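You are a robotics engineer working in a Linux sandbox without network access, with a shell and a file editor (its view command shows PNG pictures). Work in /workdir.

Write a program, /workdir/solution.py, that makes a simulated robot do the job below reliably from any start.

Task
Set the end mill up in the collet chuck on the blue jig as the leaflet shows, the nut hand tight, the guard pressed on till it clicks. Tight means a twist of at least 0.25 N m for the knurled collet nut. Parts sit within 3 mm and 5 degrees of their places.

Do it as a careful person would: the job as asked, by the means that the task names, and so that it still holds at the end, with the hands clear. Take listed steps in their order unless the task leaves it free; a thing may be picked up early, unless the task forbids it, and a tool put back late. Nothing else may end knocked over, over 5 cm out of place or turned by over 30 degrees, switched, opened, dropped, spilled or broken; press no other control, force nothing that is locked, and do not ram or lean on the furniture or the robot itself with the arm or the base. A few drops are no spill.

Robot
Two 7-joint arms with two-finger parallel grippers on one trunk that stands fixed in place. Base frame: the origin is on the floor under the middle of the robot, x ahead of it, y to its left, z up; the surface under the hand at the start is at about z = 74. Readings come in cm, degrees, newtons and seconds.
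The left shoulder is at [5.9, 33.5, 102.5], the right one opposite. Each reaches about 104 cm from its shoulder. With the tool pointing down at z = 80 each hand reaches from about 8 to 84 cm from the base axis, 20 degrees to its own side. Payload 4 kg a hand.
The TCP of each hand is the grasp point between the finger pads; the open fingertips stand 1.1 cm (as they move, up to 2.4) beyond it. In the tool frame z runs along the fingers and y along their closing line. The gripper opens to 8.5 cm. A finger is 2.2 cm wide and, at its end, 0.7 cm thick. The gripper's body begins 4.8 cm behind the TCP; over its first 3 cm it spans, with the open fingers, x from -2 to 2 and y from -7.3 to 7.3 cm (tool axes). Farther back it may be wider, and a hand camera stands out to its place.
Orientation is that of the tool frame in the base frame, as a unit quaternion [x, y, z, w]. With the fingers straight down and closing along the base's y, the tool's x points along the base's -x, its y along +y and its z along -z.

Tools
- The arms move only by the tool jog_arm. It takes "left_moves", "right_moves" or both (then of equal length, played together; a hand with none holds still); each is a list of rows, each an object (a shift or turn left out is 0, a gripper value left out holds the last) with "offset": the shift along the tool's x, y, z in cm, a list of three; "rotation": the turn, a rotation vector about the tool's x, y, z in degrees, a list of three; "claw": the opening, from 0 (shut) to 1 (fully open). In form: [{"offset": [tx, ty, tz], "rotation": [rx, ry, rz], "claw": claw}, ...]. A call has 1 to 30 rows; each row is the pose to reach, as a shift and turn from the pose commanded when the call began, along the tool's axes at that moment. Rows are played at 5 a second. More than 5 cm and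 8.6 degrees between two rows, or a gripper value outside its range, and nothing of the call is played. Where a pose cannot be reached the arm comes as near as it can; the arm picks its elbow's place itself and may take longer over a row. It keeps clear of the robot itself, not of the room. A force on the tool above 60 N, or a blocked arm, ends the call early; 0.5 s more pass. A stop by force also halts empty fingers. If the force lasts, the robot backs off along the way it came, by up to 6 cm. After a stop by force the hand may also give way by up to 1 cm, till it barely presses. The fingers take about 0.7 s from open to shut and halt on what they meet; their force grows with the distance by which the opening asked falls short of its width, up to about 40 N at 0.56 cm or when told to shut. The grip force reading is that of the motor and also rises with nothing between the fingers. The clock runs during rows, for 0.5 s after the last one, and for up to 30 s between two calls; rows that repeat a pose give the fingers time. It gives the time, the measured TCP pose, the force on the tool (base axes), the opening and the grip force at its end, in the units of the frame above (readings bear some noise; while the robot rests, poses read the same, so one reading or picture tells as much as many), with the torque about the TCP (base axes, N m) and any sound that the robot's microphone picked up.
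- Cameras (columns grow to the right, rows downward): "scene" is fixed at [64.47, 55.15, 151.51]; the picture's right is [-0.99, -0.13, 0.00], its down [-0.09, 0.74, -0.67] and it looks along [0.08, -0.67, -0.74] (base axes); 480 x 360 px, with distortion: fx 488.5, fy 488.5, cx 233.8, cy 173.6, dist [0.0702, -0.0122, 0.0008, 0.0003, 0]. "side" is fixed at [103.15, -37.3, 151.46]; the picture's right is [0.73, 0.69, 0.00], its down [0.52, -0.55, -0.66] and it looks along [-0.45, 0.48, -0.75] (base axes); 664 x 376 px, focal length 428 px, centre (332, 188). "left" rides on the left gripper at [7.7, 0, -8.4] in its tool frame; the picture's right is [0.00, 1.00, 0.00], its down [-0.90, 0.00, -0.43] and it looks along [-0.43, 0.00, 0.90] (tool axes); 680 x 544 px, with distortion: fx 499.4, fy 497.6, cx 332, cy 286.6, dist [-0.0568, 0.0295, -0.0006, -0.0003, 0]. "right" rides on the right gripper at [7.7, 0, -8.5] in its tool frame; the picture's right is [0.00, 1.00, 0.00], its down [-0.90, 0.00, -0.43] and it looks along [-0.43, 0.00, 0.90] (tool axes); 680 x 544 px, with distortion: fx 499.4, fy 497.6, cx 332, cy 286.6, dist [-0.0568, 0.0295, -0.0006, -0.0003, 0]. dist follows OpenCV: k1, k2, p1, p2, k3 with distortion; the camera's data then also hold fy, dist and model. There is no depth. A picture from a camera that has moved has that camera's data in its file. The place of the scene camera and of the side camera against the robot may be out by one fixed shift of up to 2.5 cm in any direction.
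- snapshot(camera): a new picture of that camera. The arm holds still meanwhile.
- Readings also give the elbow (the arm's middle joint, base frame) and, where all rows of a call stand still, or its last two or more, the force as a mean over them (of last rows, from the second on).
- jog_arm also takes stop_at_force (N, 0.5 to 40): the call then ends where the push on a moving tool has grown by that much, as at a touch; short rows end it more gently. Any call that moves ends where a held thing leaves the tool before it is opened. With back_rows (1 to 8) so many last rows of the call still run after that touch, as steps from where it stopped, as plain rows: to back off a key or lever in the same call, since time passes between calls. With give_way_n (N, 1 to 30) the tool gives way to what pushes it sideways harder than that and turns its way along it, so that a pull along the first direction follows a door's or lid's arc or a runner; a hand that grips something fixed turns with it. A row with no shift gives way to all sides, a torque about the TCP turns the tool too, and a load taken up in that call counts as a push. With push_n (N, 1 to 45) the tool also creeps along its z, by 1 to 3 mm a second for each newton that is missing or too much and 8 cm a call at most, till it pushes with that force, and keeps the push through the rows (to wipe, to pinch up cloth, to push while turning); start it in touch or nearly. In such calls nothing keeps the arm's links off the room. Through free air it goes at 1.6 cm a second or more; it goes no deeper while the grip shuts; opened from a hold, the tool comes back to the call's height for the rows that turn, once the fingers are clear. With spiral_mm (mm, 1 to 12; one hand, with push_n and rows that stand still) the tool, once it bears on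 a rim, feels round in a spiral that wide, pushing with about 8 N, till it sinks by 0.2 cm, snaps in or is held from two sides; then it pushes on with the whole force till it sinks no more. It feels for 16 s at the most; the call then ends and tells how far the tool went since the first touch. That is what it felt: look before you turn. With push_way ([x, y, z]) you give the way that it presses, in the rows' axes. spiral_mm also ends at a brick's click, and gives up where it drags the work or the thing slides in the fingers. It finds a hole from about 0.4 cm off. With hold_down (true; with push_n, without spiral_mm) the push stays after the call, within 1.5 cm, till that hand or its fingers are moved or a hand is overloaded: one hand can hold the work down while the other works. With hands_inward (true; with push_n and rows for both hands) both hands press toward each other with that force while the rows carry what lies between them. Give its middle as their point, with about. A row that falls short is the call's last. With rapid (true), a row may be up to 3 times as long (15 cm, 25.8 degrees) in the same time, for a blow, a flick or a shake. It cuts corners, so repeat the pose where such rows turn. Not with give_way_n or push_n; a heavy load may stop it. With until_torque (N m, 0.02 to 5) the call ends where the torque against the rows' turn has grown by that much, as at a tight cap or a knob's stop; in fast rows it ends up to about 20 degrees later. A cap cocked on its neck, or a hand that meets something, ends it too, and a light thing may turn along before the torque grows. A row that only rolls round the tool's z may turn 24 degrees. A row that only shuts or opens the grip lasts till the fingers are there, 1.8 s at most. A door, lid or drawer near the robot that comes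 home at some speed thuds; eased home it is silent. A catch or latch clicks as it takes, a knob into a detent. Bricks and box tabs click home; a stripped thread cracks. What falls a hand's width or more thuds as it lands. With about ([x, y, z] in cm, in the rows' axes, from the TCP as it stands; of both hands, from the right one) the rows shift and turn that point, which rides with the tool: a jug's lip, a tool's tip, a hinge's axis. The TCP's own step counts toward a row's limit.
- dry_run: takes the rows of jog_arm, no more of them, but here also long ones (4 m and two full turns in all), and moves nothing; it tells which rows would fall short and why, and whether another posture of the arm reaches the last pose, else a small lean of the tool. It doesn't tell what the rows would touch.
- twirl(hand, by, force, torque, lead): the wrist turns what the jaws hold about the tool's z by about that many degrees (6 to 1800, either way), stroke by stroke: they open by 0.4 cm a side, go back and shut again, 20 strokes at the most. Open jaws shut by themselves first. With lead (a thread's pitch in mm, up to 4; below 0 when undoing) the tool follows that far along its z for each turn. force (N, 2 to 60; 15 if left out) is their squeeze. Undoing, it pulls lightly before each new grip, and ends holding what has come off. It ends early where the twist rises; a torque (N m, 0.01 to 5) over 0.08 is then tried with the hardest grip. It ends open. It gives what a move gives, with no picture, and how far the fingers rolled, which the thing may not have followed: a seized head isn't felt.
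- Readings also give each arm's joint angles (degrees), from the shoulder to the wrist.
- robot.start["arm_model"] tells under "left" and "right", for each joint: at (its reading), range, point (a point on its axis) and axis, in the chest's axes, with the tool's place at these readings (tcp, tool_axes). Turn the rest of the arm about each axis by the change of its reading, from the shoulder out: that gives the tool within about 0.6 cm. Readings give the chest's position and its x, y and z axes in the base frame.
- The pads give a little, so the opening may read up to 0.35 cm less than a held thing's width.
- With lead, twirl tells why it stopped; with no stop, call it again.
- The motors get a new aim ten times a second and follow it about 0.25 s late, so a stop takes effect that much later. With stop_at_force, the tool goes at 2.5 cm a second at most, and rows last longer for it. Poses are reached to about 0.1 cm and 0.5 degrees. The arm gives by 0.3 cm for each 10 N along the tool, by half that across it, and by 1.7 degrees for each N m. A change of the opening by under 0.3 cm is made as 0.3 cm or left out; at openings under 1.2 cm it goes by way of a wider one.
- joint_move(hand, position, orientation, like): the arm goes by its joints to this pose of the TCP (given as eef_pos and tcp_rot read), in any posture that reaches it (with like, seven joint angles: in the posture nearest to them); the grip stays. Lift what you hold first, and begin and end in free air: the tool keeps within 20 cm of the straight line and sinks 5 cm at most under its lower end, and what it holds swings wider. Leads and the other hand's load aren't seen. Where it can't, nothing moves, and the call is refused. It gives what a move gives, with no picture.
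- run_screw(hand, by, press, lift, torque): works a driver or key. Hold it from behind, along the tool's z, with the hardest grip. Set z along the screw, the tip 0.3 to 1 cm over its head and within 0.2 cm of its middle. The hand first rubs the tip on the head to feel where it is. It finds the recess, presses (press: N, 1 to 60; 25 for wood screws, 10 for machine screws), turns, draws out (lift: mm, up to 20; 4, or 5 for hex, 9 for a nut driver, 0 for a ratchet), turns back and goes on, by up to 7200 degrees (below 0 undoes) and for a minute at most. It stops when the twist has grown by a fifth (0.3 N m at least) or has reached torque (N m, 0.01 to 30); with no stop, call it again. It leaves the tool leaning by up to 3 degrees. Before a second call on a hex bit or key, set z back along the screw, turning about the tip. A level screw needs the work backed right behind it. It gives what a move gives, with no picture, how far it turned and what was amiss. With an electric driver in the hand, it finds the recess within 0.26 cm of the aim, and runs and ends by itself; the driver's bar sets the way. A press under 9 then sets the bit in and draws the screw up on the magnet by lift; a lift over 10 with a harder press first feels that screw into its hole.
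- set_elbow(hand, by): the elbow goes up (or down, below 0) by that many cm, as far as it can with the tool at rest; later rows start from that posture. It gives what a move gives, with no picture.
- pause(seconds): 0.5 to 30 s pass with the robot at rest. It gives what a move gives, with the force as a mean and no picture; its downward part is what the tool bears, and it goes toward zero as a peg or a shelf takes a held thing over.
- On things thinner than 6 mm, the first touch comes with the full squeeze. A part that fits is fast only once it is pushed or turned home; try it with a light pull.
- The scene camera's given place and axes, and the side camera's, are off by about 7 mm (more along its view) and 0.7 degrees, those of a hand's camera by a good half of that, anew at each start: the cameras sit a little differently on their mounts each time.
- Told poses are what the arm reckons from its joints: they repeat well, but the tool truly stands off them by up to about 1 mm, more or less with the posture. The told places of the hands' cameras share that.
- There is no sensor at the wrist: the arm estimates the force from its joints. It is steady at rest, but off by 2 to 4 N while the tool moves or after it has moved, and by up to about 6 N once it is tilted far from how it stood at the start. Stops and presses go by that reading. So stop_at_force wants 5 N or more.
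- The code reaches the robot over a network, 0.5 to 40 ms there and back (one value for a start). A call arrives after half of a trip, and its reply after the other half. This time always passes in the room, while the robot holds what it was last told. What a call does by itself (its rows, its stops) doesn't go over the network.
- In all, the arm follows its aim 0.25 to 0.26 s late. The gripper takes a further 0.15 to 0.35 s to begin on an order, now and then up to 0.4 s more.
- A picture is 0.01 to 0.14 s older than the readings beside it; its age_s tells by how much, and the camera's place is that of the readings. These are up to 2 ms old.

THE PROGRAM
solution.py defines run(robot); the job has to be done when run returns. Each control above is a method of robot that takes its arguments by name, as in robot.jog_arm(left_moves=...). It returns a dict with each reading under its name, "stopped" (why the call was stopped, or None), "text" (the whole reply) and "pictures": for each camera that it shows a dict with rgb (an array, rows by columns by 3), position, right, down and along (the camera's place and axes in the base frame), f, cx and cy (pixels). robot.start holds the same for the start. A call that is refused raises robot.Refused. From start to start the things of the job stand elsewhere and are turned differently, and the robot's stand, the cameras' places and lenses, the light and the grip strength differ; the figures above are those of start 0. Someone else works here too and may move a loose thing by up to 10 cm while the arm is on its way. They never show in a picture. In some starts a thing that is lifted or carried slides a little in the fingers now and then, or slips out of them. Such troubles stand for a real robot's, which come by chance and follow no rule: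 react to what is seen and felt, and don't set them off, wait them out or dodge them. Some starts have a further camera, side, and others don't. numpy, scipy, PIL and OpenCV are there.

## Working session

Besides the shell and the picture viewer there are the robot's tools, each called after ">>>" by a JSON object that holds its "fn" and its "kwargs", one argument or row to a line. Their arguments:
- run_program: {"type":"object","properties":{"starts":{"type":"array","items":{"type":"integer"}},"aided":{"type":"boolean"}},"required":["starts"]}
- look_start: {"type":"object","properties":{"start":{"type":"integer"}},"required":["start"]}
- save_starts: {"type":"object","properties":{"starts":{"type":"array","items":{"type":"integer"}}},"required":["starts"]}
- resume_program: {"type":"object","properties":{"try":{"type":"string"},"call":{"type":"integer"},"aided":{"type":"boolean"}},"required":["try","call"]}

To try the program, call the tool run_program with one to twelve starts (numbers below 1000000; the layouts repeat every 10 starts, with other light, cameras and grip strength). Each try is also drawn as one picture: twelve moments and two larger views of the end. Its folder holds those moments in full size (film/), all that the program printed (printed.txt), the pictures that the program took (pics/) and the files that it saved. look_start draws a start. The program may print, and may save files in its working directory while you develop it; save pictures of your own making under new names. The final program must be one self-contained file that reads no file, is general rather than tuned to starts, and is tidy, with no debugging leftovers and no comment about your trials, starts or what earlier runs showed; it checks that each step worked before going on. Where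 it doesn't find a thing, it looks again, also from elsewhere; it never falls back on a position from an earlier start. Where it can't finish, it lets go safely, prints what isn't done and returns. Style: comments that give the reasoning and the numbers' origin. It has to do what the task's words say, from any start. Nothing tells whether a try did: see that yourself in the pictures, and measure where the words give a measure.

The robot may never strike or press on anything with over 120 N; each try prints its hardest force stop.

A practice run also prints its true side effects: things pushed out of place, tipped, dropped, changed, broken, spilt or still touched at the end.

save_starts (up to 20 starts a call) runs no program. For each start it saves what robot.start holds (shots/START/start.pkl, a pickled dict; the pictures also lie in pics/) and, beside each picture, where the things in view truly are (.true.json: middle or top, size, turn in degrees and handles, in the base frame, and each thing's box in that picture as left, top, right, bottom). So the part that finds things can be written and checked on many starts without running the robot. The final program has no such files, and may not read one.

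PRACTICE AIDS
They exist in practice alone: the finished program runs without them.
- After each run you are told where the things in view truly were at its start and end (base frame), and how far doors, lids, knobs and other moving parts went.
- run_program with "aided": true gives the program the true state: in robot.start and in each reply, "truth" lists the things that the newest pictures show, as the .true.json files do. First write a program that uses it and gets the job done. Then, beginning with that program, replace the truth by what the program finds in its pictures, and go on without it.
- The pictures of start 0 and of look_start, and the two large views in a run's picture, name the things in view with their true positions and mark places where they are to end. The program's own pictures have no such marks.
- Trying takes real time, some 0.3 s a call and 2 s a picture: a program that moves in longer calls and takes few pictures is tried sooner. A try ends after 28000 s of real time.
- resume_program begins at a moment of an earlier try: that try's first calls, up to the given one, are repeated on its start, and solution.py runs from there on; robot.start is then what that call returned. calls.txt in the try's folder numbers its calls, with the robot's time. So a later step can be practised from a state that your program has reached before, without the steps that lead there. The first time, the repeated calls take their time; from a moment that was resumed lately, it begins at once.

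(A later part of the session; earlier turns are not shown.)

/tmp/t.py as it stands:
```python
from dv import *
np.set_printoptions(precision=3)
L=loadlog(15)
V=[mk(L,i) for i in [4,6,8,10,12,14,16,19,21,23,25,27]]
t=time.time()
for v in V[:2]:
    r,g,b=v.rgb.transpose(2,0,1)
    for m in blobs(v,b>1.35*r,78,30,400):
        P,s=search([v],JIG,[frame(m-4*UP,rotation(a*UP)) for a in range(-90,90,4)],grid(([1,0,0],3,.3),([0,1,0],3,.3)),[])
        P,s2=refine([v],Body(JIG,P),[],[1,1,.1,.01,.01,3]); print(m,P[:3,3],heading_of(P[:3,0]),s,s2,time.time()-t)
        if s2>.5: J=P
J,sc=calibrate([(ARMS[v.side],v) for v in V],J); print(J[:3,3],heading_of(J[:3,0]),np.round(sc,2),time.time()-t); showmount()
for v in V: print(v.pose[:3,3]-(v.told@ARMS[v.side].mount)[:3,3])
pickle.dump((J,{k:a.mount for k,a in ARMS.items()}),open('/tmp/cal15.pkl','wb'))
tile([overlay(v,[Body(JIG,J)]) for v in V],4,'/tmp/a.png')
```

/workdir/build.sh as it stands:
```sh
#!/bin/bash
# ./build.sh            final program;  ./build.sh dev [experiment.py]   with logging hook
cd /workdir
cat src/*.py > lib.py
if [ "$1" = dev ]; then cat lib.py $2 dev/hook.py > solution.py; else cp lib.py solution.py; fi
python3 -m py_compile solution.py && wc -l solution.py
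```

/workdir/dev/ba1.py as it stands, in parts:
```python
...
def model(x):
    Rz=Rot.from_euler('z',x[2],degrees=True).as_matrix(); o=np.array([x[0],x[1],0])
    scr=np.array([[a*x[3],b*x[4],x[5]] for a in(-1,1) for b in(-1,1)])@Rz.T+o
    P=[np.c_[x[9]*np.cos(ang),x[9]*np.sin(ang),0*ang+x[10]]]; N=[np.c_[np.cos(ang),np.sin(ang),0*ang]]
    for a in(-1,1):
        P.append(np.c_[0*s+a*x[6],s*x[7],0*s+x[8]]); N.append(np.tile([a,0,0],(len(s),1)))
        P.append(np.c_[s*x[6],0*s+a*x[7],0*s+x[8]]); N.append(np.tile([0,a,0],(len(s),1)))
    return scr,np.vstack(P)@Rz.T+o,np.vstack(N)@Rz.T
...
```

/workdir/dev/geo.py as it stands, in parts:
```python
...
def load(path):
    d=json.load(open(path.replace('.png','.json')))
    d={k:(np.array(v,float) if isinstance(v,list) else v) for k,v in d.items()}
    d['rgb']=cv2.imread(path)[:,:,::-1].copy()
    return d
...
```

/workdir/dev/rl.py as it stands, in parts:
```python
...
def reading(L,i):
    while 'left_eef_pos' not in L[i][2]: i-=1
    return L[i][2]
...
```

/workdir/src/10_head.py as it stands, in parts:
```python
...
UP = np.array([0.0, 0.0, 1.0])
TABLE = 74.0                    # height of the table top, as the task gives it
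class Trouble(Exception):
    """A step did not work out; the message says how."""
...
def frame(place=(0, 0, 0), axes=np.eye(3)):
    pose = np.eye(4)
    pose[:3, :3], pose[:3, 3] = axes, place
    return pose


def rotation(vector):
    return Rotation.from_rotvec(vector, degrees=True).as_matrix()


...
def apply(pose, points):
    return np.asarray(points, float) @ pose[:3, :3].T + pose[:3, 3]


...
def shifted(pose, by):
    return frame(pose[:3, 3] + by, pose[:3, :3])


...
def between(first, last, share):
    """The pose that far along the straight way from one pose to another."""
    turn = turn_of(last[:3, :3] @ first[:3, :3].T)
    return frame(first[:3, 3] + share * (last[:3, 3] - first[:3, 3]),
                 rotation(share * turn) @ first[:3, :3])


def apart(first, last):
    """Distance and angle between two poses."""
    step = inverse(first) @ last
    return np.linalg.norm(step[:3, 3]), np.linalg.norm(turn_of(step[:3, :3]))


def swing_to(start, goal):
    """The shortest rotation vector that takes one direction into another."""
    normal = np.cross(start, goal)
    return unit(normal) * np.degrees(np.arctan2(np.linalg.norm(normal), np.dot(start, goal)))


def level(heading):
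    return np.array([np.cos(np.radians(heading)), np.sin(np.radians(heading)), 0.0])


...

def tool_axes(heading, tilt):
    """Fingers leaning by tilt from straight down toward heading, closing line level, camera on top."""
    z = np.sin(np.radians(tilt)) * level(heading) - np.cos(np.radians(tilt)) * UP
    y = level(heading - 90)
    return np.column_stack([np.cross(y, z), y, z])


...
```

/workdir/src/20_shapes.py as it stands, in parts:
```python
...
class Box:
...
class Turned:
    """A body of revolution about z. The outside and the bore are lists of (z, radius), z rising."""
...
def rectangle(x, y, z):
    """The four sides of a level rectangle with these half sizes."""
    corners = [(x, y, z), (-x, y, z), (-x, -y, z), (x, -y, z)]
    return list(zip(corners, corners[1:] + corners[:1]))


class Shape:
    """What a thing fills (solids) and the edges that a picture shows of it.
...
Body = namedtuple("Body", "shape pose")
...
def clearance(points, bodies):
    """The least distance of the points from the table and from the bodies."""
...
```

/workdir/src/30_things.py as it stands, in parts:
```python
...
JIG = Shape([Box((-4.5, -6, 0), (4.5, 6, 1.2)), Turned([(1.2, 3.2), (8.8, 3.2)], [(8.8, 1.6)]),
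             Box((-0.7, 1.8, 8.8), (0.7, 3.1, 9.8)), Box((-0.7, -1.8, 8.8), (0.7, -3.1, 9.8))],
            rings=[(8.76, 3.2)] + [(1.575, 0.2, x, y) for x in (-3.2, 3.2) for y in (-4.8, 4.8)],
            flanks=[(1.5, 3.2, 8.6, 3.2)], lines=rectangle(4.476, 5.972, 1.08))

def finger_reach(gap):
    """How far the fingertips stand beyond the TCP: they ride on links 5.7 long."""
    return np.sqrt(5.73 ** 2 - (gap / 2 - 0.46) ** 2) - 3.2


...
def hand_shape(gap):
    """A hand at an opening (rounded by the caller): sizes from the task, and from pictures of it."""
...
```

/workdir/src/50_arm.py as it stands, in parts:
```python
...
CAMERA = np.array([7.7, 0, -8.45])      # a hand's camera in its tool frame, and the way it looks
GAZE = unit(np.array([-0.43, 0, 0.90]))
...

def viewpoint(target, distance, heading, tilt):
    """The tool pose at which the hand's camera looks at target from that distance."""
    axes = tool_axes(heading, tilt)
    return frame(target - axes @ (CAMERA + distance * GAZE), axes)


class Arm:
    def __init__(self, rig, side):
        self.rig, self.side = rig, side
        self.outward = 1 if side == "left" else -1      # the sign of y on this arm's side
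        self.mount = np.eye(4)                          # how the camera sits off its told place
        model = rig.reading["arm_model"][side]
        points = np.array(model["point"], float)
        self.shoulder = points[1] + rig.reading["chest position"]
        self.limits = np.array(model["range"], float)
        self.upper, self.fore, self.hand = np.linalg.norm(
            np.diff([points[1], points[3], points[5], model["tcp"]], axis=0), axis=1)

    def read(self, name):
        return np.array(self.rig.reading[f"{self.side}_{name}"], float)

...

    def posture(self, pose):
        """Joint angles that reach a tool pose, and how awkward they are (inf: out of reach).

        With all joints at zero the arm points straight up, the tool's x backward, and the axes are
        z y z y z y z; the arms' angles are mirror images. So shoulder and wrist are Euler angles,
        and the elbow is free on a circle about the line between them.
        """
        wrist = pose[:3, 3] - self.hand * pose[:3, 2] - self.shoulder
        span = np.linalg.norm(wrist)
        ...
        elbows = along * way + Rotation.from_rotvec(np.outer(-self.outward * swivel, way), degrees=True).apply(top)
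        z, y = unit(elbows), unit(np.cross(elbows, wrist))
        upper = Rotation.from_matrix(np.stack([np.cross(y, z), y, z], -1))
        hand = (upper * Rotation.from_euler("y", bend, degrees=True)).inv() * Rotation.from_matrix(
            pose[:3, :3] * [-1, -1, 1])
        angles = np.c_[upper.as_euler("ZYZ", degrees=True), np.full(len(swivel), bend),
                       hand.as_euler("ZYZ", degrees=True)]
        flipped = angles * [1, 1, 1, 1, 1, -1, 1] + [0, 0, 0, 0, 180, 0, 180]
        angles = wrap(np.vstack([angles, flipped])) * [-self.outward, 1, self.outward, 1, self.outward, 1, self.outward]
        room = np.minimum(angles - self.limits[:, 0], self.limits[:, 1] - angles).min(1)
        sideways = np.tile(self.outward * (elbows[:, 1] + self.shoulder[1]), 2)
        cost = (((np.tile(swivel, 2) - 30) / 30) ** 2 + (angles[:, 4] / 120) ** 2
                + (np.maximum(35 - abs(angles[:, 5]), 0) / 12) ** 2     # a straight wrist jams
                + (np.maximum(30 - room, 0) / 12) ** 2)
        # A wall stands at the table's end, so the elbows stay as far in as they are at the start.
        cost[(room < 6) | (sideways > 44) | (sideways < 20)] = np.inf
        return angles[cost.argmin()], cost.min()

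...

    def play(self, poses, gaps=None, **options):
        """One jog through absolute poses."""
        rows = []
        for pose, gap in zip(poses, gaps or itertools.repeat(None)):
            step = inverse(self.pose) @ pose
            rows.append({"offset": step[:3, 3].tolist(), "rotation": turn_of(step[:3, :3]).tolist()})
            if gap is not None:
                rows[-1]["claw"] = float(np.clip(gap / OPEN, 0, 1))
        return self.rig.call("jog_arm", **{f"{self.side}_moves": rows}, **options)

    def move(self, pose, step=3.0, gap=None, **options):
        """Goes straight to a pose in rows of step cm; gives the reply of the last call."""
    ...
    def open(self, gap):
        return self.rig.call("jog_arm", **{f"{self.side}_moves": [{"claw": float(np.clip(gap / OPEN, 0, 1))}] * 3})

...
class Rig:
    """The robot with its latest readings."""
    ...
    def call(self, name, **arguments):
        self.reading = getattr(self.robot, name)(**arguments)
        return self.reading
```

View /tmp/a.png

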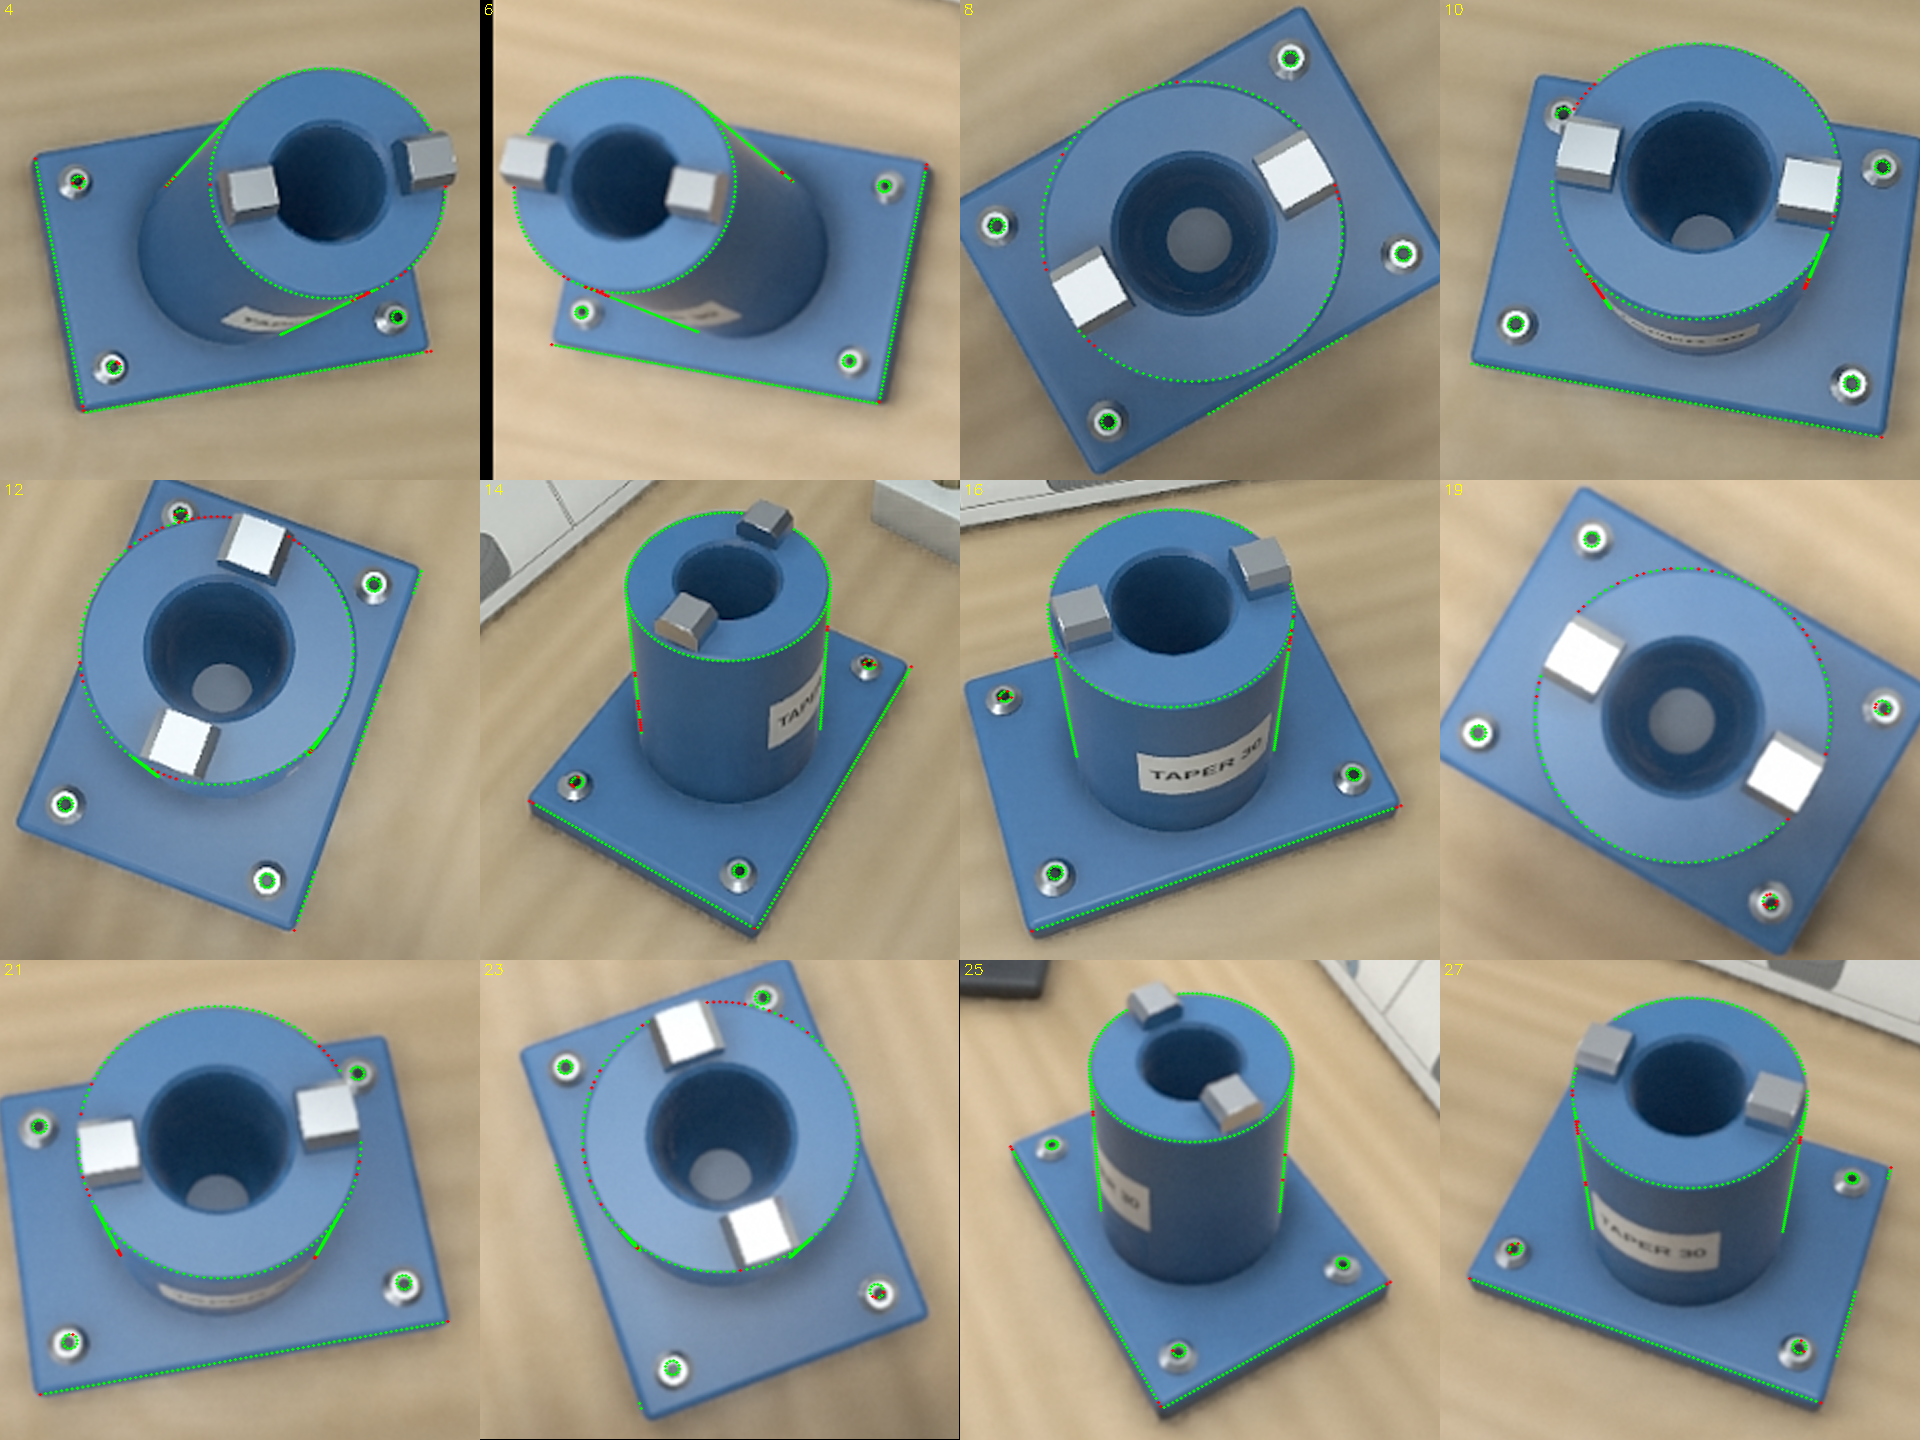

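```bash
cd /workdir && python3 - <<'E'
s=open('src/30_things.py').read()
a=s.index('JIG = '); b=s.index('def finger_reach')
s=s[:a]+'''JIG = Shape([Box((-4.47, -5.97, 0), (4.47, 5.97, 1.08)), Turned([(1.1, 3.2), (8.76, 3.2)], [(8.8, 1.6)]),
             Box((-0.7, 1.8, 8.8), (0.7, 3.1, 9.8)), Box((-0.7, -1.8, 8.8), (0.7, -3.1, 9.8))],
            rings=[(8.76, 3.2), (8.76, 1.7)] + [(1.575, 0.2, x, y) for x in (-3.2, 3.2) for y in (-4.8, 4.8)],
            flanks=[(1.5, 3.2, 8.6, 3.2)], lines=rectangle(4.476, 5.972, 1.08))
STAND = Shape([Box((-5, -5, 0), (5, 5, 0.8)), Turned([(0.8, 2.5), (8.8, 2.5)], [(8.8, 1.6)])],
              rings=[(8.8, 2.5)], flanks=[(1, 2.5, 8.7, 2.5)], lines=rectangle(5, 5, 0.8), spacing=0.25)
BLOCK = Shape([Box((-8.5, -2.5, 0), (8.5, 2.5, 2.6))], lines=rectangle(8.5, 2.5, 2.6), spacing=0.25)

HOLDER = Shape([Turned([(-12.3, 0.55), (-10.1, 0.55), (-10, 0.9), (-5, 1.6), (-4.9, 2.3), (-3.01, 2.3), (-3, 1.45), (-1.6, 1.5), (0, 1.5)],
                       [(-3, -9), (-2.8, 1.05)])],
               rings=[(0, 1.45), (0, 1.15), (-3, 2.3), (-4.9, 2.3)],
               flanks=[(-3, 1.45, -0.1, 1.5), (-10, 0.9, -5, 1.6)], spacing=0.12)
COLLET = Shape([Turned([(-3.8, 1), (0, 1)], [(0, 0.52)])], rings=[(0, 0.95), (0, 0.65), (-3.8, 0.95)], flanks=[(-3.7, 1, -0.1, 1)], spacing=0.08)
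MILL = Shape([Turned([(-8.9, 0.5), (0, 0.5)])], rings=[(0, 0.5), (-8.9, 0.5)], flanks=[(-8.8, 0.5, -0.1, 0.5)], spacing=0.08)
NUT = Shape([Turned([(-2.6, 2.1), (-0.4, 2.1), (0, 1.7)], [(0, 0.7)])], rings=[(0, 0.7), (-0.4, 2.1), (-2.6, 2.1)], flanks=[(-2.5, 2.1, -0.5, 2.1)], spacing=0.12)
GUARD = Shape([Turned([(-3.6, 0.9), (0, 0.9)])], rings=[(-0.1, 0.9), (-3.6, 0.9)], flanks=[(-3.5, 0.9, -0.2, 0.9)], spacing=0.08)


'''+s[b:]
open('src/30_things.py','w').write(s)

s=open('src/50_arm.py').read()
s=s.replace('''def viewpoint(target, distance, heading, tilt):
    """The tool pose at which the hand's camera looks at target from that distance."""
    axes = tool_axes(heading, tilt)
    return frame(target - axes @ (CAMERA + distance * GAZE), axes)
''','''def viewpoint(target, distance, axes):
    """The tool pose with these axes at which the hand's camera looks at target from that distance."""
    return frame(target - axes @ (CAMERA + distance * GAZE), axes)
''')
s=s.replace('''        self.limits = np.array(model["range"], float)
''','''        self.limits = np.array(model["range"], float)
        self.signs = np.array([-self.outward, 1, self.outward, 1, self.outward, 1, self.outward])
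''')
s=s.replace("* [-self.outward, 1, self.outward, 1, self.outward, 1, self.outward]\n","* self.signs\n")
s=s.replace("def posture(self, pose):","def posture(self, pose, near=None):")
s=s.replace('''        # A wall stands''','''        if near is not None:
            cost += (abs(angles - near).max(1) / 100) ** 2
        # A wall stands''')
a=s.index('    def swing'); b=s.index('    def play')
s=s[:a]+'''    def reached(self, joints):
        """The tool pose at these joint angles, within about a cm."""
        angles = joints * self.signs
        upper = Rotation.from_euler("ZYZ", angles[:3], degrees=True).as_matrix()
        fore = upper @ rotation([0, angles[3], 0])
        hand = fore @ Rotation.from_euler("ZYZ", angles[4:], degrees=True).as_matrix()
        return frame(self.shoulder + self.upper * upper[:, 2] + self.fore * fore[:, 2] + self.hand * hand[:, 2],
                     hand * [-1, -1, 1])

    def route(self, start, goal, skin, obstacles, joints=None):
        """The lowest clear way up from start, across, and down to goal, or None.

        Across is a straight line or, given the joints at the start, an even turn of all joints.
        Gives the two upper corners and the joints at the second.
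        """
        for height in np.arange(min(start[2, 3], goal[2, 3]), TABLE + 42, 1.5):
            first, last = (shifted(end, max(height - end[2, 3], 0) * UP) for end in (start, goal))
            (leaving, cost), shares = self.posture(first, joints), np.linspace(0, 1, 15)
            arriving, more = self.posture(last, leaving)
            if not np.isfinite(more) or not np.isfinite(cost) and height > start[2, 3]:
                continue
            way = [between(first, last, share) for share in shares]
            if joints is not None:
                leaving = leaving if height > start[2, 3] else joints
                straight, way = way, [self.reached(leaving + share * (arriving - leaving)) for share in shares]
                # joint_move refuses ways that sink 5 cm or stray 20 cm.
                if (min(pose[2, 3] for pose in way) < min(first[2, 3], last[2, 3]) - 3.5
                        or max(apart(*pair)[0] for pair in zip(way, straight)) > 17):
                    continue
            if clearance(np.vstack([apply(pose, skin) for pose in way]), obstacles) > (1.5 if joints is None else 4):
                return first, last, arriving
        return None

    def travel(self, goal, obstacles, load=None):
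        """Takes the hand, with a load (a Body in the tool frame), over the obstacles to a pose."""
        skin = hand_shape(round(self.gap, 1)).skin
        if load is not None:
            skin = np.vstack([skin, apply(load.pose, load.shape.skin)])
        distance, angle = apart(self.pose, goal)
        # Jogs go straight but let the elbow drift, so they serve for carrying and for short ways.
        if angle < (70 if load else 15) and (load or distance < 12):
            route = self.route(self.pose, goal, skin, obstacles)
            if route:
                return all(self.arrive(corner) for corner in (*route[:2], goal))
        hub = np.array([56, 22 * self.outward, TABLE + 34])
        hubs = [frame(hub, tool_axes(-15 * self.outward, 20, under)) for under in (False, True)]
        for stops in ([], hubs[:1], hubs[1:], hubs, hubs[::-1]):
            if self.swings([*stops, goal], skin, obstacles):
                return apart(self.pose, goal)[0] < 0.6
        raise Trouble(f"the {self.side} arm finds no way to {np.round(goal[:3, 3])}")

    def swings(self, stops, skin, obstacles):
        """Goes through the stops by the joints, if there is a clear way through all of them."""
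        pose, joints, legs = self.pose, self.read("joint angles"), []
        for stop in stops:
            legs.append(self.route(pose, stop, skin, obstacles, joints))
            if legs[-1] is None:
                return False
            pose, joints = stop, legs[-1][2]
        for stop, (first, last, joints) in zip(stops, legs):
            if not self.arrive(first):
                break
            try:
                self.rig.call("joint_move", hand=self.side, position=last[:3, 3].tolist(), like=joints.tolist(),
                              orientation=Rotation.from_matrix(last[:3, :3]).as_quat().tolist())
            except self.rig.robot.Refused:
                return False
            if self.rig.reading["stopped"] or not self.arrive(stop):
                break
        return True

    def arrive(self, pose):
        """Goes straight to a pose unless it is there already; tells whether it got there."""
        distance, angle = apart(self.pose, pose)
        return distance < 0.25 and angle < 1.5 or not self.move(pose)["stopped"]

'''+s[b:]
open('src/50_arm.py','w').write(s)

s=open('src/10_head.py').read()
s=s.replace('''def tool_axes(heading, tilt):
    """Fingers leaning by tilt from straight down toward heading, closing line level, camera on top."""''','''def tool_axes(heading, tilt, under=False):
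    """Fingers leaning by tilt from straight down toward heading, closing line level, camera on top or under."""''').replace("    y = level(heading - 90)\n","    y = level(heading + (90 if under else -90))\n")
open('src/10_head.py','w').write(s)
E
./build.sh; ./py /tmp/t.py | tail -16; cat > /tmp/t3.py <<'E'
from dv import *
class R: start=pickle.load(open('shots/4/start.pkl','rb'))
rig=Rig(R); J=np.array([73,2,74.]); obs=[Body(JIG,frame(J)),Body(HOLDER,frame((62,12,88)))]
for a in rig.arms:
    o=-a.outward; print(a.reached(a.read('joint angles'))[:3,3]-a.pose[:3,3])
    pose,q=a.pose,a.read('joint angles')
    for nm,P in [('survey',viewpoint(np.array([68,-15*o,74.]),42,tool_axes(10*o,0,True))),('u1',viewpoint(J+5*UP,27,tool_axes(30*o,20,True))),('u2',viewpoint(J+8*UP,27,tool_axes(85*o,35,True))),('obs',viewpoint(J+17*UP,22,tool_axes(85*o,52,True))),('obs75',viewpoint(J+17*UP,22,tool_axes(75*o,52,True))),('t1',viewpoint(J+8*UP,22,tool_axes(30*o,25))),('t2',viewpoint(J+8*UP,24,tool_axes(-10*o,40))),('obs',viewpoint(J+17*UP,22,tool_axes(85*o,52,True))),('pick',frame((70,-20*o,90),tool_axes(10*o,25)))]:
        t=time.time(); r=a.route(pose,P,hand_shape(8.5).skin,obs,q)
        print(nm,P[:3,3],a.posture(P,q),None if r is None else (r[0][2,3].round(1),r[1][2,3].round(1)),round(time.time()-t,2))
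        pose,q=P,(a.posture(P,q)[0] if r is None else r[2])
print(len(hand_shape(8.5).skin))
E
./py /tmp/t3.py
```

```text
647 solution.py
[ 86.207 -18.97   78.   ] [ 87.359 -21.115  74.034] 75.65258740374802 0.31675258442925086 0.37684747575146305 1.9051039218902588
[73.021  1.929 74.044] -0.08430351120846122 [0.84 0.85 0.86 0.85 0.84 0.88 0.88 0.87 0.84 0.87 0.86 0.86] 5.898250102996826
left [ 0.593  0.419 -0.033] [ 0.524 -0.288 -0.154]
right [ 0.085  0.235 -1.187] [ 0.223 -0.03  -0.082]
[-0.016  0.015  0.003]
[-0.008 -0.103 -0.05 ]
[ 0.012  0.039 -0.021]
[0.091 0.007 0.032]
[-0.042  0.05  -0.026]
[-0.019  0.05  -0.024]
[ 0.025 -0.045  0.026]
[-0.004 -0.007  0.011]
[0.038 0.011 0.035]
[-0.054 -0.008 -0.051]
[-0.042 -0.042  0.036]
[0.02  0.031 0.018]
[ 0.62  0.33 -0.29]
survey [ 57.75  16.81 103.45] (array([ -7.5 ,  41.65, -56.5 ,  62.83,  33.66,  90.86, 149.61]), np.float64(0.40788796242261566)) (np.float64(102.0), np.float64(103.4)) 0.02
u1 [65.08  6.57 92.61] (array([ -5.8 ,  50.4 , -59.91,  77.74,  53.14,  58.08, 151.32]), np.float64(0.8305469793146529)) (np.float64(103.4), np.float64(92.6)) 0.02
u2 [71.92 14.31 92.77] (array([ -0.94,  54.37,  -5.98,  52.22, 148.39, -71.52,  92.35]), np.float64(3.9827600950033517)) None 0.04
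obs [72.12 12.04 96.61] (array([-11.84,  56.66, -23.64,  55.28, 145.14, -68.35,  96.97]), np.float64(1.6053857557818325)) (np.float64(92.8), np.float64(96.6)) 0.02
obs75 [70.39 11.74 96.61] (array([-14.94,  49.16, -26.16,  72.83, 140.57, -52.18,  97.22]), np.float64(1.5141225406186232)) (np.float64(96.6), np.float64(96.6)) 0.02
t1 [70.23  3.6  93.09] (array([  7.48,  46.59, -33.62,  69.53,  31.43,  46.51, -14.09]), np.float64(1.3353252574219916)) None 0.04
t2 [66.64  0.88 93.82] (array([ 22.49,  45.54, -34.81,  80.24,  73.35,  57.99, -95.55]), np.float64(1.065134043242998)) (np.float64(93.1), np.float64(93.8)) 0.02
obs [72.12 12.04 96.61] (array([-15.92,  58.6 , -35.01,  55.28, -24.42,  65.73, -88.02]), np.float64(0.99730662166779)) None 0.03
pick [70. 20. 90.] (array([ -4.89,  41.3 , -29.78,  85.35,  36.62,  36.55, -29.99]), np.float64(0.5768332897960152)) (np.float64(103.5), np.float64(103.5)) 0.1
[ 0.9  -0.46 -0.79]
survey [ 57.75 -16.81 103.45] (array([ -7.17,  42.03, -56.01,  61.81,  33.73,  91.2 , 150.2 ]), np.float64(0.4882970127008347)) (np.float64(102.3), np.float64(103.4)) 0.02
u1 [65.08 -2.57 92.61] (array([  0.06,  51.99, -58.16,  72.66,  53.27,  59.98, 150.17]), np.float64(0.7304316554746244)) (np.float64(103.4), np.float64(92.6)) 0.02
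u2 [ 71.92 -10.31  92.77] (array([  2.6 ,  55.45,  -5.9 ,  49.9 , 148.59, -70.62,  88.89]), np.float64(4.022614311187278)) None 0.03
obs [72.12 -8.04 96.61] (array([ -8.11,  57.22, -23.49,  53.97, 145.02, -66.22,  94.53]), np.float64(1.6025178563783735)) (np.float64(92.8), np.float64(96.6)) 0.02
obs75 [70.39 -7.74 96.61] (array([-10.84,  49.67, -25.96,  71.65, 140.5 , -49.69,  94.63]), np.float64(1.5132337858321911)) (np.float64(96.6), np.float64(96.6)) 0.02
t1 [70.23  0.4  93.09] (array([ 12.53,  49.06, -32.28,  63.8 ,  31.82,  49.25, -15.92]), np.float64(1.320304266469957)) None 0.05
t2 [66.64  3.12 93.82] (array([ 22.38,  51.79, -44.93,  72.86,  79.42,  67.16, -95.03]), np.float64(1.091693820932828)) (np.float64(93.1), np.float64(93.8)) 0.02
obs [72.12 -8.04 96.61] (array([-15.48,  61.6 , -45.71,  53.97, -13.24,  61.99, -95.95]), np.float64(0.981872463231589)) None 0.03
pick [ 70. -20.  90.] (array([ -8.36,  43.26, -36.25,  84.44,  43.1 ,  39.29, -33.95]), np.float64(0.5412034213605685)) (np.float64(96.6), np.float64(90.0)) 0.02
2890
```

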